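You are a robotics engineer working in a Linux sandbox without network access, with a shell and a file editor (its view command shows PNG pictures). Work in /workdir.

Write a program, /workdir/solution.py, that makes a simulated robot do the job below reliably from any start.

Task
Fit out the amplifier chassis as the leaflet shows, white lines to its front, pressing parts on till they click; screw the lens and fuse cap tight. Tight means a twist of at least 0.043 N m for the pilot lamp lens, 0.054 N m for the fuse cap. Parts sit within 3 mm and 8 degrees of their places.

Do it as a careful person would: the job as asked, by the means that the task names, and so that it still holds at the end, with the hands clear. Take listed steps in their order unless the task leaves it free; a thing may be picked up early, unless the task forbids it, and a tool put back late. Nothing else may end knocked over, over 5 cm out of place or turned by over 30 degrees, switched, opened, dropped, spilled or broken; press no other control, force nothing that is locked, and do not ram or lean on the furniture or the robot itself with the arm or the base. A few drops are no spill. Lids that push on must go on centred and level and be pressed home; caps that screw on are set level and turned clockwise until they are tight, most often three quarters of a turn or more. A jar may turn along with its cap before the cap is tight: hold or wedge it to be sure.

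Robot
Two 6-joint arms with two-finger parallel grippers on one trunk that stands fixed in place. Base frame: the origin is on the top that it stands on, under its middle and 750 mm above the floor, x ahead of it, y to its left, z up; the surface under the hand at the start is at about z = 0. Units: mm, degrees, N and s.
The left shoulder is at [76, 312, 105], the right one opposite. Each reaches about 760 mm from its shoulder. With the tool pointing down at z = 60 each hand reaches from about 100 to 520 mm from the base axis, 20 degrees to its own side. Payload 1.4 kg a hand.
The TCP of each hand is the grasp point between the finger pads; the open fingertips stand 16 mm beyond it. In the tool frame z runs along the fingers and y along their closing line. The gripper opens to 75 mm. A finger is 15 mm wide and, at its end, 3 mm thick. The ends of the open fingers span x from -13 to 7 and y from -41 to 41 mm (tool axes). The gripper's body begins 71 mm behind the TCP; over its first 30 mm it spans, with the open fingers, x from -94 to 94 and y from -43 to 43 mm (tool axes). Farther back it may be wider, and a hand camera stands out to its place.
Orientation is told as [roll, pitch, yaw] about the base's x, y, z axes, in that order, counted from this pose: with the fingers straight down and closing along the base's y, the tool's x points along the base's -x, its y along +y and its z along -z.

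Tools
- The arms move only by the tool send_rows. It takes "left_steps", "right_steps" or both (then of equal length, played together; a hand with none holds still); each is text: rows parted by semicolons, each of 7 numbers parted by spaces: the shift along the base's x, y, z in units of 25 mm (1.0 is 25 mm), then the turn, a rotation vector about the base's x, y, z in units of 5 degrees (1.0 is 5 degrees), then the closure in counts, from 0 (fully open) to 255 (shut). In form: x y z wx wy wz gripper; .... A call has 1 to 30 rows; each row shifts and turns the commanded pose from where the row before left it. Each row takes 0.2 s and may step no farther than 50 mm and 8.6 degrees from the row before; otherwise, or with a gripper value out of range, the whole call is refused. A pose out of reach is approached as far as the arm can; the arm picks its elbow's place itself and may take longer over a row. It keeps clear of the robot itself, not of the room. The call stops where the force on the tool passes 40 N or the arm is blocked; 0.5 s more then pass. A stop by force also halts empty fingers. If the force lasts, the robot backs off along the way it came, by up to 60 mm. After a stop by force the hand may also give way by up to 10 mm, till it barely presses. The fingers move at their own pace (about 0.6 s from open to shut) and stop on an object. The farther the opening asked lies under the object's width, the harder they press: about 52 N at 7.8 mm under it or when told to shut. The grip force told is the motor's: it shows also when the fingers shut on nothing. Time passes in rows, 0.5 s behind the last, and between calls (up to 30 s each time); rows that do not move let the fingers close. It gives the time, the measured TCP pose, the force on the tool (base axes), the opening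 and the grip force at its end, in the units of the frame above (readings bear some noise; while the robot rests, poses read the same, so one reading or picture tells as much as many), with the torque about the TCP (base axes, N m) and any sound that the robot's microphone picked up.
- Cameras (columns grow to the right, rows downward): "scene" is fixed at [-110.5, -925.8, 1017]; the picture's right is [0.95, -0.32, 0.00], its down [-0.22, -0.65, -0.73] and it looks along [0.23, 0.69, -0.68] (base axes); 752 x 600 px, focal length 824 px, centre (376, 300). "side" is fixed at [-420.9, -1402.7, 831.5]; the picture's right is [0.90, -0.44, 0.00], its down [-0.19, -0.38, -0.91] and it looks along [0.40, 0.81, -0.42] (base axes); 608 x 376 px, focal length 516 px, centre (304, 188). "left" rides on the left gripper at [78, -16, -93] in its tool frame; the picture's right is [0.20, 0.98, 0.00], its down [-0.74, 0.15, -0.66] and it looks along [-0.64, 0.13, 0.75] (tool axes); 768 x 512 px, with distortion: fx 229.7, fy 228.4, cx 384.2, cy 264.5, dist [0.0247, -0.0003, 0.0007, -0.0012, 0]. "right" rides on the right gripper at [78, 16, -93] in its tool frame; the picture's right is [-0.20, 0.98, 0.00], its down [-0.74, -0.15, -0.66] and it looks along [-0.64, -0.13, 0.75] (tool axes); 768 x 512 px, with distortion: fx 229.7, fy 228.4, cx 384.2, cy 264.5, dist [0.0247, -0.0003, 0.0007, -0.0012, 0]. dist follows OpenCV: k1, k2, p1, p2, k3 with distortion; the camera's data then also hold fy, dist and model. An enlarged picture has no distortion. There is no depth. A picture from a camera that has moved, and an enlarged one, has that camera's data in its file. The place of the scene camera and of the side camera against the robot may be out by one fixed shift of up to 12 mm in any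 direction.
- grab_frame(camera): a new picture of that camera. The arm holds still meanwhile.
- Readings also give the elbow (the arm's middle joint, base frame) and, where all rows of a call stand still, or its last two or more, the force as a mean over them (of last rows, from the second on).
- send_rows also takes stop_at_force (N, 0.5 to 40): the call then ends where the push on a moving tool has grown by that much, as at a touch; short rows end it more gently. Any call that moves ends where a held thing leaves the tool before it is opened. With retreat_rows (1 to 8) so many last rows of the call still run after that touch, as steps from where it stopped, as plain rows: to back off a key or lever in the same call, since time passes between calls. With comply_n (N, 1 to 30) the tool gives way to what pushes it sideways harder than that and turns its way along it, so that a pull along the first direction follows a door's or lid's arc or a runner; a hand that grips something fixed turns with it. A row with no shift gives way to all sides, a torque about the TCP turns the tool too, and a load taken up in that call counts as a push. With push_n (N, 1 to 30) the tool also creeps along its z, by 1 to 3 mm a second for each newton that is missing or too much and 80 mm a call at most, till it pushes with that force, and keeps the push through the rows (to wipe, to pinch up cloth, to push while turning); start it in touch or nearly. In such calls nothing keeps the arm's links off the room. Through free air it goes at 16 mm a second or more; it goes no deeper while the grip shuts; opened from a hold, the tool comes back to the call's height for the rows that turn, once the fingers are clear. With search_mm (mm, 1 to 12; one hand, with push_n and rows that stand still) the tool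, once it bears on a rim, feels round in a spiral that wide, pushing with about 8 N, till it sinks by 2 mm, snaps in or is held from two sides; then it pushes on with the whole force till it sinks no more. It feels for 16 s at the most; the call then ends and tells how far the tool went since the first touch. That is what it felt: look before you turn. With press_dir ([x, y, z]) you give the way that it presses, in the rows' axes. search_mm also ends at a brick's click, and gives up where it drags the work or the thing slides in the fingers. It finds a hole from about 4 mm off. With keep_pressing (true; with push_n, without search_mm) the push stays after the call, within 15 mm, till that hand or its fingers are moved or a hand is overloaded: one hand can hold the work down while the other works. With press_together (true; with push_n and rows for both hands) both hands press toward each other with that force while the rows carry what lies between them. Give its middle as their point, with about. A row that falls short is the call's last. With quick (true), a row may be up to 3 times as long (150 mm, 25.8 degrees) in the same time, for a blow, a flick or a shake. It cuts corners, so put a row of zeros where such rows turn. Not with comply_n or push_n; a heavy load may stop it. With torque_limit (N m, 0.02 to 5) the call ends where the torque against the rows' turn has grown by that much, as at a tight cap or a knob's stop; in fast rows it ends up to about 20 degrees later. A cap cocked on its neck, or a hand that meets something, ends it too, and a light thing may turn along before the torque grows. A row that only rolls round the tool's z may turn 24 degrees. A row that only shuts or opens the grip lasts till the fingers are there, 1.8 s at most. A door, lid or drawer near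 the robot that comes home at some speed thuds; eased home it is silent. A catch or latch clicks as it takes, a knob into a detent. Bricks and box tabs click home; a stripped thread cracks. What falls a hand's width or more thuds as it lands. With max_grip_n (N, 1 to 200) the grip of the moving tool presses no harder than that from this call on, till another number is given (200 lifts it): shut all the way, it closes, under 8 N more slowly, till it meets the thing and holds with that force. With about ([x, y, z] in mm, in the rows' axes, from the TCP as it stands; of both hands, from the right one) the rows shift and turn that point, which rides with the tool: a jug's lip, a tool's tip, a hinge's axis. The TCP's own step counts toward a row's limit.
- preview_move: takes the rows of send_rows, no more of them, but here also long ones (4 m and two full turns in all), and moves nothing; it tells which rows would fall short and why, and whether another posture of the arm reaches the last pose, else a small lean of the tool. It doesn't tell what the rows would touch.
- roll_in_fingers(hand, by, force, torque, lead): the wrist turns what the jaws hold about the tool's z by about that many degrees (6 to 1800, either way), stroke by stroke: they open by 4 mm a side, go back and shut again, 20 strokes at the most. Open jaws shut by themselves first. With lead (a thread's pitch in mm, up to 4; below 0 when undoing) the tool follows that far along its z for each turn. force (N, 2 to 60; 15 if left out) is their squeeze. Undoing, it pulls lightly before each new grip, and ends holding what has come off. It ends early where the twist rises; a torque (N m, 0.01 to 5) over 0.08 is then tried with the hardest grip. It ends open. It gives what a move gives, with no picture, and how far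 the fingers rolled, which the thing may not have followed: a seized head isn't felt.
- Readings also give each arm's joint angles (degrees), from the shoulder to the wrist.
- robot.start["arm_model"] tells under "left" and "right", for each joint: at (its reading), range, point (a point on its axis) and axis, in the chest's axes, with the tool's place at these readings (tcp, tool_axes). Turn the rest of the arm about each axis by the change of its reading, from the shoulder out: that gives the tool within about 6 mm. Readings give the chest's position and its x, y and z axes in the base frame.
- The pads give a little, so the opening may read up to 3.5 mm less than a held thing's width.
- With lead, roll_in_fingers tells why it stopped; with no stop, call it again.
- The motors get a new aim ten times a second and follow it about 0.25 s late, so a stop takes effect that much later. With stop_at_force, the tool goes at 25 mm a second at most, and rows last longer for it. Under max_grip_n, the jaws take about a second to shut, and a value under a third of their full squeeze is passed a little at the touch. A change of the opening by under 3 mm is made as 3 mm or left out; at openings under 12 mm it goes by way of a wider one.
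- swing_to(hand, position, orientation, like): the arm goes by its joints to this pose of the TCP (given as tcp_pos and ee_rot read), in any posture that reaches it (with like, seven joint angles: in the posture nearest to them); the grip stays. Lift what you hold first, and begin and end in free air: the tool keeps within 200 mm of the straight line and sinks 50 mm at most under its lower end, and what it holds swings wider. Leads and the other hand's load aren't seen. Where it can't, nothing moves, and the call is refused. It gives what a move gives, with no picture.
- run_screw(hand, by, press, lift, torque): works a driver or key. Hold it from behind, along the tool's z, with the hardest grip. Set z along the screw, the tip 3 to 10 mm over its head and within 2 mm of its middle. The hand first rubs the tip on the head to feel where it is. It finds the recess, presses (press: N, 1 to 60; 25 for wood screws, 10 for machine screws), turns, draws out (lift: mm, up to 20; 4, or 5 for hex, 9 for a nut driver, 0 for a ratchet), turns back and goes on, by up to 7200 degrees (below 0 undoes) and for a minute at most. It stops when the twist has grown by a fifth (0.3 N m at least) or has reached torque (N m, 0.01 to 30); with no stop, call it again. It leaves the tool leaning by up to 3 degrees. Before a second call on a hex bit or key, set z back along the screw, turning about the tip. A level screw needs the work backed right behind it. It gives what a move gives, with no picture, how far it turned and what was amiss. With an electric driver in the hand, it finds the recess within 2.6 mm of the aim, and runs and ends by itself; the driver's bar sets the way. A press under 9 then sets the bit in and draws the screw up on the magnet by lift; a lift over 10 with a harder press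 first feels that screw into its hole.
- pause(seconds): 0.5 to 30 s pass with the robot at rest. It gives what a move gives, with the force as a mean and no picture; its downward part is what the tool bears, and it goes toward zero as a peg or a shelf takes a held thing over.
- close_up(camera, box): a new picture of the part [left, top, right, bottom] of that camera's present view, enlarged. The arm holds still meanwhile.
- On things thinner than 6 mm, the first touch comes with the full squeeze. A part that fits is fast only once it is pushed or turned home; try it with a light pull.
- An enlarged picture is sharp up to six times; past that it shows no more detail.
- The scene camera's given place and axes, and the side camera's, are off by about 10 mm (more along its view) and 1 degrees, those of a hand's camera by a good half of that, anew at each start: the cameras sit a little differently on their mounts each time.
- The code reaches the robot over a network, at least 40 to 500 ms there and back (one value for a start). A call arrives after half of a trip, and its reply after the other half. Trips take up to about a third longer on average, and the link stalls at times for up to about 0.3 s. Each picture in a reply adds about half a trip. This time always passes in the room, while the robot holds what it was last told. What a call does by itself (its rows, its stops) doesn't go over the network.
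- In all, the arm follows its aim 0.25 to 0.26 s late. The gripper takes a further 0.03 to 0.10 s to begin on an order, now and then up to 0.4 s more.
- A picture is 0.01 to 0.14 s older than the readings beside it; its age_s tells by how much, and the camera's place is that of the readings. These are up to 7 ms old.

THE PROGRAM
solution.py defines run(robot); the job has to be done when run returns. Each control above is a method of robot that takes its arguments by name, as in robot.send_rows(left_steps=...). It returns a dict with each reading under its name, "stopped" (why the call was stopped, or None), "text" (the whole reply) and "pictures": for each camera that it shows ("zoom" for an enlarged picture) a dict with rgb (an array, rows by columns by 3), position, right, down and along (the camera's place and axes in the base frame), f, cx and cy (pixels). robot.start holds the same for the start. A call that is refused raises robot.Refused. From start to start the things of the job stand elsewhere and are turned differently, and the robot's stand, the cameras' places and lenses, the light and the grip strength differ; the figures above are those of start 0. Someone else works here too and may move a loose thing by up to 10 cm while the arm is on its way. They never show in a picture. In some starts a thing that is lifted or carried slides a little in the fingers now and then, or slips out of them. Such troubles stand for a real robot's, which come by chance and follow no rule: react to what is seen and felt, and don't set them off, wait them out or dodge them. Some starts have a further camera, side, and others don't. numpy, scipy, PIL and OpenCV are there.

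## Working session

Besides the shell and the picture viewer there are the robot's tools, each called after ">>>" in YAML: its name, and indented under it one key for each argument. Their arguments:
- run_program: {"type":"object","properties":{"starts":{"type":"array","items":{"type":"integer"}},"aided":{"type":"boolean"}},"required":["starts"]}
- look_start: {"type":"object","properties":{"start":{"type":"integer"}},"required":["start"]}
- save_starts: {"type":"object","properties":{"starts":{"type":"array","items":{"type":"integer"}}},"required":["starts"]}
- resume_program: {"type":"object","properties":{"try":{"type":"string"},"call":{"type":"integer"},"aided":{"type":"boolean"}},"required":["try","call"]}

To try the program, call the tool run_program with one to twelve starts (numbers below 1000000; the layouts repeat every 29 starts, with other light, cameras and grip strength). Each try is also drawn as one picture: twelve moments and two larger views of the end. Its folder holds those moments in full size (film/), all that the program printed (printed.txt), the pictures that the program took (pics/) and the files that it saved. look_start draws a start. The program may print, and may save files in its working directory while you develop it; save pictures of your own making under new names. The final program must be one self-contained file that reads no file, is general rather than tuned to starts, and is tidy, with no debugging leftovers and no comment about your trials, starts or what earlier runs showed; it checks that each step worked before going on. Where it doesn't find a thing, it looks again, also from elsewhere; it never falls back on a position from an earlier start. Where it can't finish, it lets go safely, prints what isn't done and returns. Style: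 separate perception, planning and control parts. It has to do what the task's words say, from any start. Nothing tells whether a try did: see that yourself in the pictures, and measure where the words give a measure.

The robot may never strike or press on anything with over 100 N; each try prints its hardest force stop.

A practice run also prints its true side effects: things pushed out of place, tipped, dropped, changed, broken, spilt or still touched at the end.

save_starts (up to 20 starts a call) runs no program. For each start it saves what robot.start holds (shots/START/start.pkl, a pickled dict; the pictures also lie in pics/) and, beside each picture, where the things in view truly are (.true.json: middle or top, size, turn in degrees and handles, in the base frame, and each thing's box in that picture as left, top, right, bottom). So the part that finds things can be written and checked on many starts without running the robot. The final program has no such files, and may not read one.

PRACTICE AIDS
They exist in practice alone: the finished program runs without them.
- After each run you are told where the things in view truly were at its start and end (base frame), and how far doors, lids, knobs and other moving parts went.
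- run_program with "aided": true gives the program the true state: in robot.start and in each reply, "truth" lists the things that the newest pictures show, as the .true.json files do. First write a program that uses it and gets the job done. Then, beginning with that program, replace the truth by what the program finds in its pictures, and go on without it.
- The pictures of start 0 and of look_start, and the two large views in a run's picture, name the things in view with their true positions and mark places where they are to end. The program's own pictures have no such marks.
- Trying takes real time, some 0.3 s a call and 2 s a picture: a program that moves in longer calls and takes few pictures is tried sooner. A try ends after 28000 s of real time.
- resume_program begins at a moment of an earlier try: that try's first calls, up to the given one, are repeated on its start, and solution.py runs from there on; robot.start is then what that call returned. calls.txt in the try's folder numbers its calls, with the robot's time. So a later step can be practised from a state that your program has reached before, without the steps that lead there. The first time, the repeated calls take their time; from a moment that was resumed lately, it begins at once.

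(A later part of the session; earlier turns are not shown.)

```bash
cd /workdir; cat src/e_find.py src/a3_parts.py
```

```text
# ======================================================================================
# Perception: finding the parts, their exact poses and their white lines
# ======================================================================================


CONVINCING = 0.31  # the likeness that tells a part from whatever else is on the bench
CERTAIN = 0.55  # the likeness that needs no second look
EXPECTED = 0.24  # the likeness that is enough at the one place where a part belongs


class Ground:
    """The height of what a part can rest on, all over the bench."""

    CORNER, SIZE = vec(-260, -640), (520, 1280)

    def __init__(self):
        x, y = np.meshgrid(*[corner + 0.5 + np.arange(size) for corner, size in zip(self.CORNER, self.SIZE)], indexing="ij")
        self.map = np.zeros(self.SIZE, np.float32)
        for solid in floors() + fixtures():
            dx, dy = np.abs(x - solid.T[0, 3]), np.abs(y - solid.T[1, 3])
            over = np.hypot(dx, dy) < solid.half[0] if solid.round else (dx < solid.half[0]) & (dy < solid.half[1])
            self.map[over] = np.maximum(self.map[over], solid.T[2, 3] + solid.half[2])
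        self.furniture = Room(furniture())
        for holes, radius in ((BIG_HOLES, 12.5), (SMALL_HOLES, 8.5), ([FUSE_STAND], 6.0)):
            for hole in holes:
                self.map[np.hypot(x - hole[0], y - hole[1]) < radius] = MAT_TOP

    def under(self, points):
        cells = np.clip(points[..., :2] - self.CORNER, 0, np.subtract(self.SIZE, 1)).astype(int)
        return self.map[cells[..., 0], cells[..., 1]]

    def gap(self, kind, middles, axes):
        """How far each pose of a part hangs over the ground; below zero it is sunk in."""
        down = unit(axes * axes[:, 2:] - EZ + 1e-4 * EX)
        points = hull_of(kind) @ np.stack([down, np.cross(axes, down), axes], 1) + middles[:, None]
        return (points[..., 2] - self.under(points)).min(1)


@functools.lru_cache(maxsize=None)
def hull_of(kind):
    """Points on a part's surface, counted from its middle."""
    rings = [(h, r) for h, r, _ in kind.outline if r > 0.55 * kind.radius or h == 0]
    if kind.glass:
        rings += [(h, kind.glass[2]) for h in np.linspace(*kind.glass[:2], 5)]
    rings += [((h0 + h1) / 2 + d, r0) for (h0, r0, _), (h1, r1, _) in zip(kind.outline, kind.outline[1:]) if h1 - h0 > 40 for d in (-15, 0, 15)]
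    return np.array([r * level(a) + (h - kind.length / 2) * EZ for h, r in rings for a in (0, 60, -60, 180)])


def support_for(kind, middles, axes, scans, sharpness):
    """How much the pictures speak for each pose, per picture that shows it."""
    total, shown, _ = np.sum([scan.evidence(kind, middles, axes, sharpness) for scan in scans], 0)
    return total / (shown + 0.4)


def likeness(part, scans):
    """How much the pictures speak for a part, per millimetre of its edges; over CONVINCING it is there."""
    total, _, length = np.sum([scan.evidence(part.kind, part.middle[None], part.axis[None], 1) for scan in scans], 0)
    return float(total[0] / (length[0] + 25))


def echo(part, scans):
    """The likeness that a lying part also has one length farther on, as it has along any plain strip."""
    shifts = [way * part.kind.length * part.axis for way in (1, -1) if part.tilt > 70]
    return max([0.0] + [likeness(Part(part.kind, shifted(part.T, shift)), scans) for shift in shifts])


def refine(part, scans, ground, shift, lean, sharpnesses, draws=120):
    """A resting part, moved by about this shift and lean (toward its x and y) to where it fits the pictures best."""
    kind, middle, R, lean = part.kind, part.middle, part.T[:3, :3], np.radians(lean) * np.ones(2)
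    for sharpness in sharpnesses:
        def poses(changes):
            return middle + changes[:, :3], unit(R[:, 2] + changes[:, 3:] @ R[:, :2].T)

        def score(changes):
            middles, axes = poses(changes)
            gap = ground.gap(kind, middles, axes)
            return support_for(kind, middles, axes, scans, sharpness) - 0.25 * kind.length * np.log(1 + (gap / 2) ** 2)

        change, fit = best_guess(score, np.diag(vec(shift, shift, shift / 2, *lean)), 2 * draws, 4, draws)
        (middle,), (axis,) = poses(change[None])
        R, shift, lean = frame_on_axis(axis, R[:, 0]), shift * 0.4, lean * 0.4
    return placed(kind, middle, axis, R[:, 0], fit)


def settled(part, scans, ground, shift, lean, sharpnesses, draws=120):
    """Like refine, but a part is taken to stand upright or to lie flat unless the pictures clearly deny it."""
    kind = part.kind
    free = refine(part, scans, ground, shift, lean, sharpnesses, draws)
    if abs(free.tilt - 90 - 57 * kind.droop) < 12:
        true = placed(kind, free.middle, level(heading(free.axis)) - kind.droop * EZ, EZ)
        true = refine(true, scans, ground, shift / 2, (0, lean / 2), sharpnesses, draws // 2)
    elif abs(free.tilt - 90) > 65:
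        axis = np.sign(free.axis[2]) * EZ
        true = placed(kind, free.middle + 0.3 * kind.length * axis[2] * (free.axis - axis), axis, free.T[:3, 0])
        true = refine(true, scans, ground, max(shift / 2, angle_between(axis, free.axis) / 8), 0, sharpnesses, draws // 2)
        if not kind.pins[0]:
            return true
    else:
        return free
    true.score *= 1.15
    return max(free, true, key=lambda p: p.score)


def rough_poses(kind, spots, ground):
    """Every way that a part may stand, lean or lie over these spots, as middles and axes."""
    axes = [EZ] + [level(a) for a in range(0, 360, 20 if kind.length > 30 else 30)]
    axes += [unit(level(a) + steep * EZ) for steep in (1, 2.6) for a in range(0, 360, 45) if kind.pins[0]]
    axes = np.repeat(axes, len(spots), 0)
    middles = np.resize(spots, axes.shape)
    feet = middles - axes * kind.length * 0.4
    level_with = np.where(axes[:, 2] > 0.1, ground.under(feet), np.minimum(ground.under(middles), (ground.under(feet) + ground.under(2 * middles - feet)) / 2 + 5))
    middles[:, 2] = level_with + np.abs(axes[:, 2]) * kind.length / 2 + np.hypot(axes[:, 0], axes[:, 1]) * kind.radius * (1 - 0.6 * axes[:, 2])
    return middles, axes


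def square(middle, half):
    return middle[0] - half, middle[0] + half, middle[1] - half, middle[1] + half


def candidates(kind, count, areas, scans, ground):
    """The most likely poses of a kind of part at so many places within areas, fitted to the pictures."""
    spots = np.array([(x, y, 10.0) for x0, x1, y0, y1 in areas for x in np.arange(x0, x1, 4.5) for y in np.arange(y0, y1, 4.5)])
    spots[:, 2] += ground.under(spots)
    spots = spots[ground.furniture.distances(spots).min(1) > 0]
    worth = np.array([scan.worth(spots) for scan in scans]) if len(spots) else np.zeros((len(scans), 0))
    middles, axes = [], []
    for i, scan in enumerate(scans):
        own = spots[(worth.argmax(0) == i) & (worth[i] > 0)]
        if len(own):
            m, a = rough_poses(kind, own, ground)
            score = np.concatenate([scan.evidence(kind, m[k:k + 1500], a[k:k + 1500], 0)[0] for k in range(0, len(m), 1500)])
            best = np.argsort(-score)[:len(score) // 40 + 20]
            middles.append(m[best])
            axes.append(a[best])
    if not middles:
        return []
    middles, axes = np.concatenate(middles), np.concatenate(axes)
    score = support_for(kind, middles, axes, scans, 0)
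    found = []
    for _ in range(count):
        if score.max() < 5:
            break
        near = np.linalg.norm(middles - middles[score.argmax()], axis=1) < 9 + 0.25 * kind.length
        local, tried = score * near, []
        while len(tried) < 4 and local.max() > 0.45 * score.max():
            k = local.argmax()
            tried.append(refine(placed(kind, middles[k], axes[k]), scans, ground, 3.5, 10 * (axes[k, 2] < 1), [0], 40))
            local[axes @ axes[k] > 0.75] = 0
        found += [settled(part, scans, ground, 1.6, 5, [1], 60) for part in sorted(tried, key=lambda p: -p.score)[:2]]
        score[near] = 0
    return found


def overlap(a, b):
    """How deep two parts are sunk into each other."""
    balls = a.balls()
    return float((balls[:, 3] - Room(b.solids()).distances(balls[:, :3]).min(1)).max())


def find_parts(wanted, areas, scans, ground, known=()):
    """Up to the wanted number of each kind of part within areas, other than the known ones.

    The most convincing is taken first, and what it hides no longer speaks for any other."""
    options = [part for kind, count in wanted.items() if count for part in candidates(kind, count + 3, areas, scans, ground)]
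    found, wanted = [], dict(wanted)
    while True:
        options = [part for part in options if wanted[part.kind]
                   and ground.furniture.distances(part.middle[None]).min() > 0.4 * part.kind.radius
                   and all(overlap(part, other) < 5 for other in found[-1:] or known)]
        merits = [likeness(part, scans) for part in options]
        merits = [part.score * min(merit - echo(part, scans), 0.8) if merit > CONVINCING else 0 for part, merit in zip(options, merits)]
        if max(merits, default=0) < 8:
            return found and found + find_parts(wanted, areas, scans, ground, [*known, *found])
        part = settled(options[np.argmax(merits)], scans, ground, 1.2, 3, (1, 2), 80)
        part.likeness = likeness(part, scans)
        find_line(part, scans)
        found.append(part)
        wanted[part.kind] -= 1
        for scan in scans:
            scan.cover(part.balls())


def find_in_place(part, scans):
    """Whether the pictures show an upright part just where it is thought to be; looks for its white line there."""
    def score(shifts):
        return support_for(part.kind, part.middle + shifts, np.tile(EZ, (len(shifts), 1)), scans, 1)

    seen = Part(part.kind, shifted(part.T, best_guess(score, np.diag(vec(1.2, 1.2, 0.6)), 150, 3, 60)[0]))
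    find_line(seen, scans)
    if seen.line_seen:
        part.T[:3, :3] = seen.T[:3, :3]
    return likeness(seen, scans) > EXPECTED


def is_in_stand(part):
    return part.kind is FUSE and not part.history and len(part.failures) < 3 and norm((part.middle - FUSE_STAND)[:2]) < 1


def find_again(part, scan, ground, others):
    """Brings a resting part's pose up to date from a close picture; False if it is not there."""
    kind = part.kind
    if is_in_stand(part) and find_in_place(part, [scan]):
        return True
    options = [settled(part, [scan], ground, 2.5, 4, (0, 1), 80)]
    if likeness(options[0], [scan]) < 0.6:
        options += candidates(kind, 1, [square(part.middle, 27.1)], [scan], ground)
    best = max(options, key=lambda option: option.score)
    if not kind.pins[0]:
        reverse = settled(placed(kind, best.middle, -best.axis), [scan], ground, 1.2, 2, (1,), 50)
        best = reverse if reverse.score > best.score + (16 if best.tilt < 30 else 4) else best
    enough = CONVINCING if norm(best.middle - part.middle) < 8 else CERTAIN
    merit = likeness(best, [scan])
    if merit < enough or any(overlap(best, other) > 7 for other in others):
        return False
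    part.likeness = max(part.likeness, merit)
    best = settled(best, [scan], ground, 0.8, 2, (2,), 80)
    part.line_seen &= norm(best.middle - part.middle) < 4
    part.T = pose(frame_on_axis(best.axis, part.T[:3, 0]), best.T[:3, 3])
    find_line(part, [scan])
    return True


def find_in_hand(part, tool, scan):
    """Brings a held part's pose up to date from a picture; gives whether it has clearly slid."""
    kind, R = part.kind, tool[:3, :3]
    to_middle = (part.middle - apply(tool, 6 * EZ)) @ part.axis
    pivot, leans = part.middle - to_middle * part.axis, np.array([cross(R[:, 1], part.axis), R[:, 1]])

    def fit(spread, sharpnesses):
        def poses(changes):
            axes = unit(part.axis + np.radians(changes[:, 3:]) @ leans)
            return pivot + changes[:, :3] @ R.T + to_middle * axes, axes

        def score(changes):
            return scan.evidence(kind, *poses(changes), sharpness)[0] - 2 * np.sum((changes / spread) ** 2, 1)

        start = np.zeros(5)
        for step, sharpness in enumerate(sharpnesses):
            start = start + best_guess(lambda c: score(start + c), np.diag(spread) * 0.5 ** step, 300, 4, 100)[0]
        (middle,), (axis,) = poses(start[None])
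        return placed(kind, middle, axis, part.T[:3, 0], float(score(start[None])[0]))

    swing = 1.0 if kind.length > 35 else 0.1  # a picture does not tell how a short part leans
    kept = fit(vec(1.2, 1.8, 0.9, 1.6 * swing, 0.6 * swing), (1, 2))
    moved = fit(vec(5, 1.8, 7, 3.5 * swing, 0.6 * swing), (0, 1, 2))
    slid = (moved.score - kept.score) * max(likeness(moved, [scan]), 0) > 0.33 * max(kept.score, 40)
    part.T = (moved if slid else kept).T
    find_line(part, [scan])
    return slid


def line_evidence(part, scan, angles, shifts):
    """For the white line at each angle round a part (rows) and shifted aside (columns):
    how strongly it shows there, and how well that place is seen. Near the part's outline it counts as unseen."""
    (h0, r0), (h1, r1), inner, outer, contrast = part.kind.line
    out = np.array([part.T[:3, :3] @ level(a) for a in angles])[:, None, None, None]
    aside, on_side = np.cross(part.axis, out), h0 != h1
    heights, radii = (np.linspace(a, b, 7)[:, None, None] for a, b in ((h0, h1), (r0, r1)))
    across = vec(-outer, -inner, inner, outer)[:, None] + shifts[:, None, None, None] * (not on_side)
    points = part.T[:3, 3] + heights * part.axis + (radii - on_side * across ** 2 / (2 * r1)) * out + across * aside
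    white, seen = scan.whiteness(points)
    toward = unit(scan.view.eye - points)
    facing = np.sum(toward * (unit(out + across / r1 * aside) if on_side else part.axis), -1)
    if on_side:
        seen = seen * np.clip((np.sum(toward * out, -1) / np.sqrt(1.001 - (toward @ part.axis) ** 2) - 0.42) * 8, 0, 1)
    sight = (seen * np.clip((facing - 0.12) * 4, 0, 1)).min(-1) * min(1.0, contrast) ** 0.5
    ridge = 2 * np.tanh(np.maximum((white[..., 1:3].mean(-1) - white[..., ::3].max(-1)) / contrast, -0.3) / 2)
    return np.mean(ridge * sight, -1), sight.mean(-1)


def bar_turn(part, scans, shift):
    """For a white bar on a part's top, about along its x and shifted aside: the turn that best fits its long edges."""
    (height, near), (_, far), *_ = part.kind.line
    turns, along, across = np.arange(-10, 10.1, 0.5), np.linspace(-3, 3, 19)[:, None, None], np.arange(-1.8, 1.85, 0.1)[:, None]
    points = np.array([vec((near + far) / 2, shift, height) + along * level(turn) + across * level(turn + 90) for turn in turns])
    sharpness = np.zeros(len(turns))
    for scan in scans:
        white, seen = scan.whiteness(apply(part.T, points.reshape(-1, 3)).reshape(points.shape))
        sharpness += np.sum(np.mean(np.diff(white) * seen.min((0, 2))[:, None], 1) ** 2, 1)
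    return turns[np.argmax(ndimage.gaussian_filter1d(sharpness, 2) - 1e-9 * turns ** 2)]


def find_line(part, scans):
    """Turns a part's x to its white line if the pictures show it, else to the side that they show least."""
    if not part.kind.line:
        return
    angles, shifts = np.arange(0, 360, 1.5), np.linspace(-2.2, 2.2, 23)
    total, weight = np.sum([line_evidence(part, scan, angles, shifts) for scan in scans], 0)
    strength = ndimage.gaussian_filter1d(total / (weight + 0.15), 1.5, axis=0, mode="wrap") - 0.025 * shifts ** 2
    sight = weight[:, weight.shape[1] // 2]
    if strength.max() > 0.36:
        row, column = np.unravel_index(strength.argmax(), strength.shape)
        part.T, part.line_seen = part.T @ pose(rot(EZ * angles[row])), True
        if not part.kind.pins[0]:
            part.T = part.T @ pose(rot(EZ * bar_turn(part, scans, shifts[column])))
    elif sight[0] > 0.5 or not part.line_seen:
        likely = ndimage.gaussian_filter1d(np.exp(-6 * sight) * (2 + np.cos(np.radians(angles))), 20, mode="wrap")
        part.T, part.line_seen = part.T @ pose(rot(EZ * angles[likely.argmax()])), False


# ======================================================================================
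# The parts. Each is round about its own z, which starts at its foot; its x points to its
# white line, if it has one.
# ======================================================================================


class Kind:
    """outline: (height, radius, material) corners from the middle of the foot round to the middle of the top.

    glass: the clear bulb's ends and radius.
    line: the white line's two ends as (height, radius), how far from its middle it is white and where
    it no longer is, and its contrast.
    droop: the slope of its axis as it lies."""

    def __init__(self, name, count, outline, glass=None, line=None, droop=0.0):
        self.name, self.count, self.outline, self.glass, self.line, self.droop = name, count, outline, glass, line, droop
        self.length = outline[-1][0]
        self.radius = max([r for _, r, _ in outline] + [glass[2] if glass else 0.0])
        self.pins = max([(0.0, 0.0)] + [(h, r) for h, r, material in outline if material == "pins"])

    def girth(self, heights):
        """The radius that fingers would meet at these heights."""
        steps = [h + 1e-3 * i for i, (h, _, _) in enumerate(self.outline)]
        radii = np.interp(heights, steps, [r for _, r, _ in self.outline], 0, 0)
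        if self.glass:
            radii = np.where((heights > self.glass[0]) & (heights < self.glass[1]), self.glass[2], radii)
        return radii


def octal_tube(name, count, base, top):
    outline = [(0, 9.5, "pins"), (12, 9.5, "pins"), (12, 16, base), (32.5, 16, base), (32.5, 8.5, base),
               (36, 8.5, "anode"), (36, 13.1, "mica"), (37, 13.1, "mica"), (37, 8.5, "mica"), (top - 13.4, 8.5, "anode"),
               (top - 8, 8.5, "glass"), (top - 8, 14.2, "mirror"), (top - 4, 12, "mirror"), (top, 0, "mirror")]
    return Kind(name, count, outline, (32.5, top - 8, 14.2), ((15, 16.2), (28, 16.2), 0.85, 3.0, 1.0), 1.8 / (top - 40.5))


def knob(name, count, colour):
    outline = [(0, 3.3, "hole"), (0, 11.35, colour), (2.5, 11.35, colour), (2.5, 9.25, colour), (16.5, 9.25, colour),
               (18.1, 8.25, colour), (18.1, 0, colour)]
    return Kind(name, count, outline, line=((18.5, 1), (18.5, 7.6), 0.6, 1.56, 0.7), droop=0.15)


POWER = octal_tube("power tube", 2, "black", 76.7)
RECTIFIER = octal_tube("rectifier", 1, "red", 86.2)
CAPACITOR = Kind("capacitor", 1, [(0, 9.5, "pins"), (12, 9.5, "pins"), (12, 16, "black"), (65.4, 16, "blue"),
                                  (65.4, 14.4, "blue"), (67.4, 14.4, "metal"), (67.4, 0, "metal")],
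                 line=((18, 16.1), (60.5, 16.1), 0.85, 3.0, 1.3))
PREAMP = Kind("preamp tube", 3, [(0, 6, "pins"), (7.5, 6, "pins"), (11.3, 6.2, "glass"), (11.3, 9.1, "mica"), (12.3, 9.1, "mica"),
                                 (12.3, 6.2, "mica"), (42.7, 6.2, "anode"), (48.2, 6.2, "glass"), (48.2, 10.1, "mirror"),
                                 (52.1, 8.7, "mirror"), (54.1, 3, "mirror"), (56.6, 0, "mirror")], (7.5, 48.2, 10.1))
SHIELD = Kind("shield", 3, [(0, 13.1, "black"), (61.5, 13.1, "steel"), (63, 12.9, "metal"),
                            (63, 4.5, "metal"), (63, 0, "hole")])
FUSE = Kind("fuse", 1, [(0, 3.1, "mirror"), (7, 3.1, "mirror"), (25, 3, "cream"), (32, 3.1, "mirror"), (32, 0, "mirror")])
LENS = Kind("pilot lamp lens", 1, [(0, 9.6, "mirror"), (8, 9.6, "mirror"), (8, 7.6, "metal"), (12.2, 6.4, "amber"),
                                   (15, 4, "amber"), (15, 0, "amber")])
CAP = Kind("fuse cap", 1, [(0, 7, "hole"), (0, 10.3, "black"), (23, 10.3, "black"), (25, 9.3, "black"), (25, 0, "black")])
BLACK_KNOB = knob("black knob", 3, "black")
RED_KNOB = knob("red knob", 2, "red")
KINDS = [POWER, RECTIFIER, CAPACITOR, PREAMP, SHIELD, FUSE, LENS, CAP, BLACK_KNOB, RED_KNOB]


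class Part:
    """A part at a pose. line_seen: its x truly points to its white line, rather than to where that is likely."""

    def __init__(self, kind, T, score=0.0):
        self.kind, self.T, self.score = kind, T, score
        self.line_seen, self.line_hidden, self.fitted = False, False, False
        self.history = []  # the poses that it has been taken from
        self.failures = []  # each arm's name and pose that have failed to get it
        self.nudged_from = []
        self.likeness, self.doubts = 1.0, 0  # how well it has shown at best, and how often it has not been there
        self.vouched = False  # it has just been found in the same place from two sides

    @property
    def axis(self):
        return self.T[:3, 2]

    @property
    def tilt(self):
        return angle_between(self.axis, EZ)

    def at(self, height):
        return self.T[:3, 3] + height * self.axis

    @property
    def middle(self):
        return self.at(self.kind.length / 2)

    def bands(self):
        pins, radius = self.kind.pins
        return [(0.0, pins, radius)] * (pins > 0) + [(pins, self.kind.length, self.kind.radius)]

    def solids(self):
        return [rod(self.at(low), self.at(high), radius) for low, high, radius in self.bands()]

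    def balls(self):
        """Balls (x, y, z, radius) that roughly fill the part."""
        balls = []
        for low, high, radius in self.bands():
            r = min(radius, (high - low) / 2)
            rim = [(radius - r) * self.T[:3, :3] @ level(a) for a in range(0, 360, 60 if r < radius else 360)]
            for z in np.linspace(low + 0.7 * r, high - 0.7 * r, math.ceil((high - low) / (1.2 * r))):
                balls += [(*(self.at(z) + out), r) for out in rim]
        return np.array(balls)


def placed(kind, middle, axis, front=EX, score=0.0):
    return Part(kind, pose(frame_on_axis(axis, front), middle - unit(axis) * kind.length / 2), score)


# ======================================================================================
# The job, in the leaflet's order
# ======================================================================================


class Seat:
    """Where a part goes. The heights are those of the part's foot: clear of everything, on each rim
    that it has to slip past, and home. It is then pressed, screwed (by this lead a turn) or just left."""

    def __init__(self, name, kind, place, clear, rims, home, pressed=False, lead=0.0):
        self.name, self.kind, self.place = name, kind, place * (1, 1, 0)
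        self.clear, self.rims, self.home, self.pressed, self.lead = clear, rims, home, pressed, lead

    def pose(self, height):
        """The part's pose at a height, with its white line to the front."""
        return pose(rot(180 * EZ), self.place + height * EZ)


def seats_in_order():
    octal = zip(("first power socket", "second power socket", "rectifier socket", "capacitor socket"),
                (POWER, POWER, RECTIFIER, CAPACITOR), OCTAL_SOCKETS)
    knobs = (RED_KNOB, BLACK_KNOB, BLACK_KNOB, BLACK_KNOB, RED_KNOB)
    return ([Seat(name, kind, place, 73, [73], 61, pressed=True) for name, kind, place in octal]
            + [Seat(f"preamp socket {i + 1}", PREAMP, p, 67.2, [67.2], 60, pressed=True) for i, p in enumerate(NOVAL_SOCKETS)]
            + [Seat(f"preamp tube {i + 1}", SHIELD, p, 116, [112, 67.2], 59.5, pressed=True) for i, p in enumerate(NOVAL_SOCKETS)]
            + [Seat("fuse holder", FUSE, FUSE_HOLDER, 79, [79], 59),
               Seat("pilot lamp", LENS, PILOT_STUD, 68, [68], 59.5, lead=1.0),
               Seat("fuse holder", CAP, FUSE_HOLDER, 91, [79], 70.5, lead=1.5)]
            + [Seat(f"shaft {i + 1}", kind, p, 72, [72], 61, pressed=True) for i, (kind, p) in enumerate(zip(knobs, SHAFTS))])
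```

```bash
cd /workdir; cp -r src bak/src_11; cat dev/ed.py dev/ck.py dev/p7.py; cat exp/h.py; cat exp/x3.py; ls runs/031_start250
```

```text
def sub(path, old, new, count=1):
    s=open(path).read(); assert s.count(old)>=1, (path, old)
    if count==1: assert s.count(old)==1, ('many',path,old)
    open(path,'w').write(s.replace(old,new))
def between(path, a, b, new):
    s=open(path).read(); i=s.index(a); j=s.index(b,i) if b else len(s)
    open(path,'w').write(s[:i]+new+s[j:])
A1,A2,A3,B,C,D,E,F,G,H,I,J=['/workdir/src/'+n+'.py' for n in 'a1_geometry a2_bench a3_parts b_view c_register d_scan e_find f_paths g_moves h_arm i_cell j_job'.split()]
HH='/workdir/exp/h.py'
# exec this: job=thaw_job(run,start,call)
import os,glob,sys
os.makedirs('/tmp/w',exist_ok=True); os.chdir('/tmp/w')
for _f in sorted(glob.glob('/workdir/src/*.py'))+['/workdir/exp/h.py']: exec(compile(open(_f).read(),_f,'exec'))
class _R: start={}; Refused=Exception
_find=_U.find_class
_U.find_class=lambda s,m,n: globals()[n] if n in globals() and isinstance(globals()[n],type) and not m.startswith('numpy') else pickle.Unpickler.find_class(s,m,n)
def thaw_job(r,s,call):
    job=restore(_R(),f'/workdir/runs/{r:03d}_start{s}/ck_{call}.pkl'); job.cell.__dict__.setdefault('mirages',[]); return job
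print=builtins.print
exec(open('/workdir/dev/ck.py').read())
job=thaw_job(30,226,157); seat=job.seats[0]; part=job.loose(POWER)[0]
for i in range(6):
    t=time.time(); print(part.middle,round(heading(part.axis)))
    p=job.planner(part,seat); print('   ways',[p._way_to_room(level(heading(part.axis)+a)) for a in (90,-90,0,180)])
    m=job.choose(seat); T=part.T@m.grip
    print('  ',round(m.cost,1),m.stroke and m.stroke[-2],'tip',apply(T,16*EZ),'z',T[:3,2],'y',T[:3,1],m.gap,m.place[:3,3],f'{time.time()-t:.1f}s')
    if m.stroke is None: break
    part.nudged_from.append(part.middle); part.T=m.place

# ---------------------------------------------------------------- development harness
import resource, pickle, time, builtins, traceback, os
np.set_printoptions(precision=1,suppress=True,linewidth=190)
_out=open('log.txt','w'); _pk=open('views.pkl','wb')
START=int(os.getcwd().split('start')[-1]) if 'start' in os.getcwd() else 0
CYS={0:100,1:200,2:100,3:200,4:200,5:200,6:200,7:50,8:100,9:200,10:100,11:150,12:200,13:200,14:150,15:50,16:100,17:100,18:150,19:200,20:200,21:200,22:200,23:150,24:100,25:100,26:100,27:50,28:150}
NAMES={POWER:'power',RECTIFIER:'rect',CAPACITOR:'filter',PREAMP:'preamp',SHIELD:'tube sh',FUSE:'mains',LENS:'pilot',CAP:'fuse cap',BLACK_KNOB:'ampl',RED_KNOB:'ampl'}
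class H: t=0; calls=0; truth=[]; n=0; job=None; loud=False; t0=time.time()
def log(*a): builtins.print(f'{H.calls:4d} {H.t:5.0f}',*[re.sub(' +',' ',str(x)).replace('[ ','[') if isinstance(x,np.ndarray) else x for x in a],file=_out,flush=True)
def print(*a):
    log('PRINT',*a)
    if a[0].startswith(('LEFT','Stopped')): builtins.print(*a)
def usage(): r=resource.getrusage(0); return f'cpu {r.ru_utime+r.ru_stime:.0f} mem {r.ru_maxrss//1024} real {time.time()-H.t0:.0f}'
class Spy:
    def __init__(s,robot): s.robot=robot; s.start=robot.start; s.Refused=robot.Refused
    def __getattr__(s,n):
        f=getattr(s.robot,n)
        def g(**k):
            H.calls+=1
            try: r=f(**k)
            except s.Refused as e: log('   REFUSED',str(e)[:300]); raise
            H.t=r.get('t',H.t)
            if r.get('truth'): H.truth=r['truth']
            if n not in('grab_frame','close_up'):
                x=' | '.join(l for l in r['text'].split('\n') if not l.startswith(('left_','right_','chest','t:','truth')) and l.strip() and "joints allow" not in l and not l.startswith("head pan") and not l.startswith('stops so far'))
                if x: log('   >',x[:260])
            return r
        return g
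def true_of(part):
    ts=[(vec(*t['centre'])-(259.0,CYS[START%29],0),t) for t in H.truth if t['name'].startswith(NAMES[part.kind]) and 'centre' in t]
    if not ts: return None
    p,t=min(ts,key=lambda x:norm(x[0]-part.middle)); return p,t['yaw']-90,t['tilt']
def tell(part):
    s=f"{part.kind.name[:9]} {re.sub(' +',' ',str(part.middle))} t{part.tilt:.1f}"+(f" l{heading(part.T[:3,0]):.0f}{'' if part.line_seen else '?'}" if part.kind.line else ''); t=true_of(part)
    if t and norm(t[0]-part.middle)<25: s+=f" | err {re.sub(' +',' ',str(part.middle-t[0]))} t{t[2]}"+(f" dl{wrap(heading(part.T[:3,0])-t[1]):.0f}" if part.kind.line and t[2]<30 else '')
    return s
def keep(view,tag,**more):
    d={k:v for k,v in view.__dict__.items() if k!='rgb'}; H.n+=1
    d.update(more,tag=tag,n=H.n,call=H.calls,shot=dict(view.shot.__dict__),truth=H.truth,jpg=cv2.imencode('.jpg',view.rgb[...,::-1],[cv2.IMWRITE_JPEG_QUALITY,95])[1],
             parts=[(p.kind.name,p.T.copy(),p.line_seen,p.fitted) for p in H.job.cell.parts])
    pickle.dump(d,_pk); _pk.flush(); return f'#{H.n}'
class _P(pickle.Pickler):
    def persistent_id(s,o):
        if isinstance(o,Spy): return 'robot'
        if isinstance(o,Kind): return 'kind:'+o.name
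        if isinstance(o,Ground): return 'ground'
        if isinstance(o,type) and globals().get(o.__name__) is o and o.__module__==Spy.__module__: return o.__name__
class _U(pickle.Unpickler):
    def persistent_load(s,n):
        if n.startswith('kind:'): return next(k for k in KINDS if k.name==n[5:])
        return s.spy if n=='robot' else Ground() if n=='ground' else globals()[n]
def checkpoint(): _P(open(f'ck_{H.calls}.pkl','wb')).dump((H.calls,H.job))
def restore(robot,path):
    u=_U(open(path,'rb')); u.spy=Spy(robot); H.calls,H.job=u.load(); H.job.cell.__dict__.setdefault('mirages',[])
    for p in H.job.cell.parts: p.__dict__.setdefault('doubts',0)
    return H.job
def hook(owner,name):
    def deco(f):
        old=owner[name] if isinstance(owner,dict) else getattr(owner,name)
        def new(*a,**k): return f(old,*a,**k)
        owner.__setitem__(name,new) if isinstance(owner,dict) else setattr(owner,name,new)
    return deco
def st(arm):
    r=arm.reply; T=arm.tool; A=arm.aimed
    s=f"F{vec(*r[arm.name+'_force'])} Mz{r[arm.name+'_moment'][2]:.2f} gap{arm.gap:.1f} g{r[arm.name+'_gripper_force']:.0f} aim{A[:3,3]-T[:3,3]}"
    return re.sub(' +',' ',(f"foot{arm.part.T[:3,3]} t{arm.part.tilt:.1f} " if arm.part else f"tcp{T[:3,3]} ")+s).replace('[ ','[')
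G=globals()
@hook(Cell,'scan_of')
def _(old,cell,arm,whole,view,target,without=None):
    s=old(cell,arm,whole,view,target,without); s.tag=keep(view,'scan',arm=arm.name,target=target,placed=whole.placed,without=next((i for i,p in enumerate(cell.parts) if p is without),None))
    s.tag+=('' if whole.placed else ' unplaced')+f' cam{norm(whole.eye-arm.model.camera(whole.shot)[:3,3]):.1f}'; return s
@hook(Cell,'overview')
def _(old,cell,arm):
    T=arm.tool; v=old(cell,arm); d=arm.tool[:3,3]-T[:3,3]
    if norm(d)>1.5 and not cell.unseen[arm.name]: log('   model moved',d)
    return v
@hook(G,'find_again')
def _(old,part,scan,ground,others):
    m=part.middle; r=old(part,scan,ground,others); log('  again',scan.tag,r,f'moved {norm(part.middle-m):.1f} like {likeness(part,[scan]):.2f}',tell(part)); pickle.dump(dict(tag='result',n=H.n,kind=part.kind.name,T=part.T),_pk); return r
@hook(G,'find_in_hand')
def _(old,part,tool,scan):
    m=part.middle; r=old(part,tool,scan); log('  inhand',scan.tag,'SLID' if r else '','by',part.middle-m,f'like {likeness(part,[scan]):.2f}',tell(part)); pickle.dump(dict(tag='result',n=H.n,kind=part.kind.name,T=part.T),_pk); return r
@hook(G,'find_in_place')
def _(old,part,scans):
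    r=old(part,scans); log('  inplace',scans[0].tag,r,f'like {likeness(part,scans):.2f}',tell(part)); pickle.dump(dict(tag='result',n=H.n,kind=part.kind.name,T=part.T),_pk); return r
@hook(Cell,'survey')
def _(old,cell,arm):
    n=len(cell.parts); old(cell,arm); log('SURVEY',arm.name,arm.model.x[:6],'leaflet',None if cell.leaflet is None else vec(*cell.leaflet[:2,3],heading(cell.leaflet[:3,0])),'missing',{k.name:c for k,c in cell.missing().items() if c and (k in LAID_OUT[arm.name] or k is FUSE)},usage())
    for p in cell.parts[n:]: log('    ',tell(p),f'sc{p.score:.0f}')
@hook(Cell,'search')
def _(old,cell,kind,near,*a,**k):
    log(' SEARCH',kind.name,near); before=list(cell.parts); r=old(cell,kind,near,*a,**k); log(' searched',r,[tell(p) for p in cell.parts if p not in before]); return r
@hook(Job,'fill')
def _(old,job,seat):
    checkpoint(); log('SEAT',seat.name,seat.kind.name,usage()); old(job,seat)
@hook(Job,'take')
def _(old,job,m,tool): old(job,m,tool); log('  taken',st(m.arm))
@hook(Job,'nudge')
def _(old,job,m,tool):
    H.loud=True
    try: old(job,m,tool)
    finally: H.loud=False
@hook(Job,'approach')
def _(old,job,m):
    tool=m.part.T@m.grip; log(' TAKE',m.arm.name,'SEAT' if m.seated else 'park' if m.stroke is None else 'ROLL',f"c{m.cost:.1f}",m.part.middle,f"t{m.part.tilt:.0f} lean{angle_between(m.grip[:3,2],-EZ):.0f} h{m.grip[2,3]:.0f} gap{m.gap:.0f} tool{angle_between(tool[:3,2],-EZ):.0f}>{angle_between((m.place@m.grip)[:3,2],-EZ):.0f} to",m.place[:3,3],f't{angle_between(m.place[:3,2],EZ):.0f}')
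    r=old(job,m)
    if r is None: log('  replan')
    return r
@hook(Arm,'grip')
def _(old,arm,part,force):
    T=arm.tool; old(arm,part,force); log('  grip moved',arm.tool[:3,3]-T[:3,3],st(arm))
@hook(Arm,'release')
def _(old,arm,gap,gently=False):
    T=arm.tool; s=st(arm); old(arm,gap,gently); log('  release',s,'moved',arm.tool[:3,3]-T[:3,3])
@hook(Arm,'press')
def _(old,arm,q,force): r=old(arm,q,force); log('  press',force,st(arm),'CLICK' if arm.clicked else ''); return r
@hook(Arm,'close_in')
def _(old,arm,T,*a):
    n=H.calls; r=old(arm,T,*a); d=(inv(T)@arm.tool)[:3,3]
    if not r or norm(d)>1.5: log('    close_in',r,H.calls-n,d,st(arm))
    return r
@hook(Cell,'get_clear')
def _(old,cell,arm):
    T=arm.tool; old(cell,arm); log('   get_clear',arm.name,arm.tool[:3,3]-T[:3,3])
@hook(Arm,'twist')
def _(old,arm,poses,torque):
    T=arm.tool; r=old(arm,poses,torque); log('  twist',f'{len(poses)*6} got {-heading((arm.tool@inv(T))[:3,0])%360:.0f}',r,st(arm)); return r
@hook(Arm,'glide')
def _(old,arm,*poses,**k):
    old(arm,*poses,**k)
    if H.loud: log('    glide',len(poses),st(arm))
@hook(Arm,'settle')
def _(old,arm,T,*a):
    d=pose_gap(arm.tool,T); n=H.calls; loud,H.loud=H.loud,False; old(arm,T,*a); H.loud=loud; e=pose_gap(arm.tool,T)
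    if max(e)>1.2 or H.loud: log(f'    settle {d[0]:.1f}/{d[1]:.1f} > {e[0]:.1f}/{e[1]:.1f} in {H.calls-n}')
@hook(Arm,'rub')
def _(old,arm,poses,force): old(arm,poses,force); log('    rub',force,st(arm))
for _n in('slip_past','touch_down','is_stuck','is_caught'):
    @hook(Job,_n)
    def _(old,job,*a,_n=_n):
        loud,H.loud=H.loud,True
        try: r=old(job,*a)
        finally: H.loud=loud
        log('  '+_n,r); return r
@hook(Job,'sweep')
def _(old,*a): r=old(*a); log('  sweep',r); return r
@hook(Cell,'travel')
def _(old,cell,arm,goal,gap=None):
    t=H.t; old(cell,arm,goal,gap); d=pose_gap(arm.tool,arm.model.tool(goal))
    if d[0]>5 or H.t-t>14: log(f'   travel off {d[0]:.1f}/{d[1]:.1f} {H.t-t:.0f}s',arm.q,goal)
SUBSETS=None
def run(robot):
    cv2.setNumThreads(1); job=H.job=Job(Spy(robot))
    try:
        if SUBSETS: job.seats=[job.seats[i] for i in SUBSETS[START//29%len(SUBSETS)]]
        try: job.run()
        except (Setback,GiveUp) as reason: print(f"Stopped: {reason}.")
        job.finish(); print('LEFT',[s.name for s in job.seats],usage())
    except Exception: log(traceback.format_exc()); builtins.print('EXC')
SUBSETS=None
calls.txt
ck_103.pkl
ck_149.pkl
ck_171.pkl
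ck_197.pkl
ck_241.pkl
ck_288.pkl
ck_346.pkl
ck_390.pkl
ck_435.pkl
ck_82.pkl
film
film.png
log.txt
pics
printed.txt
solution.py
views.pkl
```

```bash
cd /workdir; cat src/f_paths.py; sed -n 1,217p src/a1_geometry.py | grep -n "def \|class " 
```

```text
# ======================================================================================
# Planning: the arm's shape, clear paths and places to look from
# ======================================================================================

OPEN = 75.0
LINK_RADIUS = 41.0
RANDOM = np.random.default_rng(0)


def finger_edge(z):
    """The x of a finger's sloping edge; its straight edge is at x = 7 and its tip at z = 16."""
    return np.interp(z, (-50, -40, -20, 0, 8, 16), (-95, -68, -44, -24, -13, -8))


@functools.lru_cache(maxsize=None)
def hand_balls(gap, side):
    """Balls (x, y, z, radius in the tool frame) that fill the fingers, the gripper and its camera."""
    balls = []
    for z in (15.5, 10, 4, -3, -11, -20, -30, -41, -53):
        r = np.interp(z, (-55, -30, -10, 0, 7, 16), (22, 13, 8, 5.5, 4.4, 3)) / 2
        far = finger_edge(z)
        for x in np.linspace(7 - r, far + r, 1 + math.ceil((7 - far - 2 * r) / max(5, 1.6 * r))):
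            balls += [(x, s * (gap / 2 + r), z, r) for s in (1, -1)]
    wide = max(45, gap / 2 + 25) - 12
    balls += [(x, y, -77, 12.5) for x in np.linspace(-83, -5, 5) for y in np.linspace(-wide, wide, 6)]
    balls += [(-44, 0, z, 31) for z in (-105, -130, -155, -178)]
    balls += [(-15 + 93 * t, -16 * side * t, -118, 10) for t in np.linspace(0, 1, 7)]
    return np.array(balls + [(88, -16 * side, -103, 20)], float)


@functools.lru_cache(maxsize=None)
def hand_groups(gap, closed_gap, side):
    """The hand's balls and its closed fingertips in groups of neighbours.

    The balls are made the larger the farther they are from the fingertips."""
    closed = hand_balls(closed_gap, side)
    balls = np.concatenate([hand_balls(gap, side), closed[closed[:, 2] > 0]])
    balls[:, 3] += 0.03 * np.maximum(np.hypot(balls[:, 0], balls[:, 2] - 8) - 15, 0)
    groups = [balls]
    while len(groups) < 16:
        group = groups.pop(int(np.argmax([np.ptp(g[:, :3], axis=0).max() * len(g) ** 0.5 for g in groups])))
        along = group[:, np.ptp(group[:, :3], axis=0).argmax()]
        groups += [group[along <= along.mean()], group[along > along.mean()]]
    return np.array([np.resize(group, (max(map(len, groups)), 4)) for group in groups])


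class Clearance:
    """How far an arm, with its fingers at a gap and a load (balls in the tool frame), keeps from a room."""

    LEVERS = np.radians(vec(430, 430, 380, 260, 190, 110))

    def __init__(self, model, room, gap, load=None):
        self.model, self.room = model, room
        self.balls = hand_balls(round(gap), model.kinematics.sign_of_side)
        if load is not None:
            self.balls = np.concatenate([self.balls, load])

    def of_hand(self, T):
        return float((self.room.distances(apply(T, self.balls[:, :3])).min(1) - self.balls[:, 3]).min())

    def of_arm(self, q):
        (shoulder, elbow, wrist, root), T = self.model.chain(q)
        links = np.concatenate([np.linspace(elbow, wrist, 6, endpoint=False), apply(T, self.model.kinematics.wrist_points(q))])
        clear = self.room.distances(np.concatenate([apply(T, self.balls[:, :3]), links])).min(1)
        clear -= np.concatenate([self.balls[:, 3], np.full(len(links), LINK_RADIUS)])
        return float(min(clear.min(), 3.5 * self.model.kinematics.folding_margin(q), (root - shoulder) @ level(q[0]) - 45))

    def travel(self, a, b):
        """About the farthest that any point of the hand goes between two postures."""
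        return norm((b - a) * self.LEVERS)


def plan_path(clearance, start, goal, margin=16.0):
    """Postures from start to goal, clear of the room between each and the next; None if none are found.

    Close to either end the path may come as near to things as that end does."""
    ends = [(q, min(clearance.of_arm(q) - 1.0, margin)) for q in (start, goal)]

    def spare(q):
        wanted = min([margin] + [clear + 0.2 * clearance.travel(q, end) for end, clear in ends])
        return clearance.of_arm(q) - wanted

    def reach(a, b):
        """How much of the way from a to b is free."""
        length, done = clearance.travel(a, b), 0.0
        room = spare(a)
        while done < length:
            ahead = min(length, done + max(7.0, 0.8 * room))
            room = spare(a + (b - a) * ahead / length)
            if room < 0:
                return done / length
            done = ahead
        return 1.0

    if reach(start, goal) == 1.0:
        return [start, goal]
    kinematics = clearance.model.kinematics
    low = np.maximum(np.minimum(start, goal) - (25, 35, 45, 50, 30, 50), kinematics.low + 5)
    high = np.minimum(np.maximum(start, goal) + (25, 12, 20, 20, 30, 50), kinematics.high - 5)
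    trees = [[[start]], [[goal]]]
    ceiling = max(kinematics.forward(start)[2, 3], kinematics.forward(goal)[2, 3], 140.0) + 40
    for attempt in range(500):
        target, tips = min(RANDOM.uniform(low, high, (8, 6)), key=lambda q: max(kinematics.forward(q)[2, 3], ceiling + attempt / 2)), []
        for tree in trees[::1 if attempt % 2 else -1]:
            branch = min(tree, key=lambda path: clearance.travel(path[-1], target))
            share = reach(branch[-1], target)
            if share == 0:
                break
            target = branch[-1] + (target - branch[-1]) * (share if share == 1 else 0.85 * share)
            tree.append(branch + [target])
            tips.append(share)
        if len(tips) == 2 and tips[1] == 1.0:
            return shorten(trees[0][-1] + trees[1][-1][-2::-1], reach)
    return None


def shorten(path, reach):
    """Drops corners of a path and draws the others in, as far as it stays clear."""
    for attempt in range(12):
        i = 1
        while i < len(path) - 1:
            before, corner, after = path[i - 1:i + 2]
            if attempt % 4 == 0 and reach(before, after) == 1.0:
                del path[i]
                continue
            middle = before + (after - before) * RANDOM.uniform(0.2, 0.8)
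            drawn = corner + (middle - corner) * RANDOM.uniform(0.0, 0.7, 6)
            if reach(before, drawn) == 1.0 and reach(drawn, after) == 1.0:
                path[i] = drawn
            i += 1
    return path


def way_clear(clearance, q):
    """Where the tool gets farthest from things by a short straight move, without first coming nearer to them."""
    model, kinematics = clearance.model, clearance.model.kinematics
    tool, start = model.tool(q), clearance.of_arm(q)
    best, merit = tool, min(start, 18.0)
    for main in (-tool[:3, 2], EZ):
        for way in [main] + [unit(main + aside * level(a)) for aside in (0.35, 1.0, 4.0) for a in range(0, 360, 45)]:
            for far in range(5, 76, 5):
                T = shifted(tool, far * way)
                posture = model.joints(T)
                if kinematics.margin(posture) < min(kinematics.margin(q), 1.0) or clearance.of_arm(posture) < min(start, 4.0) - 1.2:
                    break
                worth = min(clearance.of_arm(posture), 18.0) - far / 40 - 2 * norm(way - main)
                best, merit = max((best, merit), (T, worth), key=lambda option: option[1])
    return best


def way_out(clearance, tool, part, rise=25.0):
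    """The tool's poses that lift a part it has just gripped, drawing it out sideways first if that is clearer."""
    model = clearance.model
    if part.tilt < 60:
        return [shifted(tool, rise * part.axis)]

    def squeeze(aside):
        steps = [aside * share for share in (0.3, 0.6, 1)] + [aside + rise * share * EZ for share in (0.2, 0.5, 1)]
        beyond = min(model.kinematics.margin(model.joints(shifted(tool, step))) for step in (aside, steps[-1])) < 0
        return sum(max(0.0, 1.5 - clearance.of_hand(shifted(tool, step))) for step in steps) + norm(aside) / 20 + 100 * beyond

    aside = min([0 * EZ] + [far * level(a) + 0.5 * EZ for far in (5, 12, 25, 38, 50) for a in range(0, 360, 30)], key=squeeze)
    return [shifted(tool, aside), shifted(tool, aside + rise * EZ)]


def tool_turns(tilts, yaw_step):
    """Orientations of the tool: pointing down or leaning by these angles, at every heading."""
    leans = [rot(level(a) * tilt) for tilt in tilts for a in range(0, 360, 45 if tilt else 360)]
    return np.array([lean @ rot(EZ * yaw) @ TOOL_DOWN for lean in leans for yaw in range(0, 360, yaw_step)])


LOOKING_TURNS = tool_turns((0, 10, 20, 30, 42), 15)


def viewpoint(clearance, now, eye, target, margin=22.0, heading_wanted=None):
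    """A clear posture, close to the present one, with the camera at eye and the target well in its picture."""
    model = clearance.model
    lens = vec(CAMERA_AT[0], -16 * model.kinematics.sign_of_side, CAMERA_AT[2])
    way = unit(target - eye) @ LOOKING_TURNS
    down = np.degrees(np.arctan2(-way[:, 0], way[:, 2]))
    across = np.degrees(np.arcsin(way[:, 1]))
    off_centre = np.hypot((down - 14) / 9, across / 22)
    poses = np.array([pose(R, eye - R @ lens) for R in LOOKING_TURNS[off_centre < 1]]).reshape(-1, 4, 4)
    postures = model.rough_joints(poses)
    cost = np.linalg.norm((postures - now) * clearance.LEVERS, axis=1) + 110 * off_centre[off_centre < 1]
    if heading_wanted is not None:
        cost += 8 * np.abs(wrap(np.degrees(np.arctan2(-poses[:, 1, 0], -poses[:, 0, 0])) - heading_wanted))
    reached = model.kinematics.margin(postures) > 5
    return next((q for q in postures[reached][np.argsort(cost[reached])][:40] if clearance.of_arm(q) > margin), None)
19:def vec(*values):
23:def unit(v):
28:def norm(v):
32:def cross(a, b):
36:def wrap(angle):
40:def heading(v):
44:def level(angle):
49:def angle_between(a, b):
53:def rot(rotation_vector):
57:def rotvec(R):
61:def align(a, b):
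67:def pose(R=np.eye(3), p=(0.0, 0.0, 0.0)):
73:def inv(T):
77:def apply(T, points):
81:def shifted(T, shift):
85:def turned(T, rotation_vector, about):
90:def blend(A, B, share):
95:def pose_gap(A, B):
100:def frame_on_axis(axis, front=EX):
115:class Kinematics:
126:    def __init__(self, model, chest):
135:    def from_reading(self, a):
139:    def chain(self, q):
144:        def way(pitch):
155:    def forward(self, q):
158:    def wrist_points(self, q):
165:    def levers(self, q, point):
173:    def loads(self, q):
177:    def pressing(self, q, point, force):
181:    def inverse(self, T):
200:    def folding_margin(self, q):
210:    def margin(self, q):
215:def pose_from_reading(position, roll_pitch_yaw):
```

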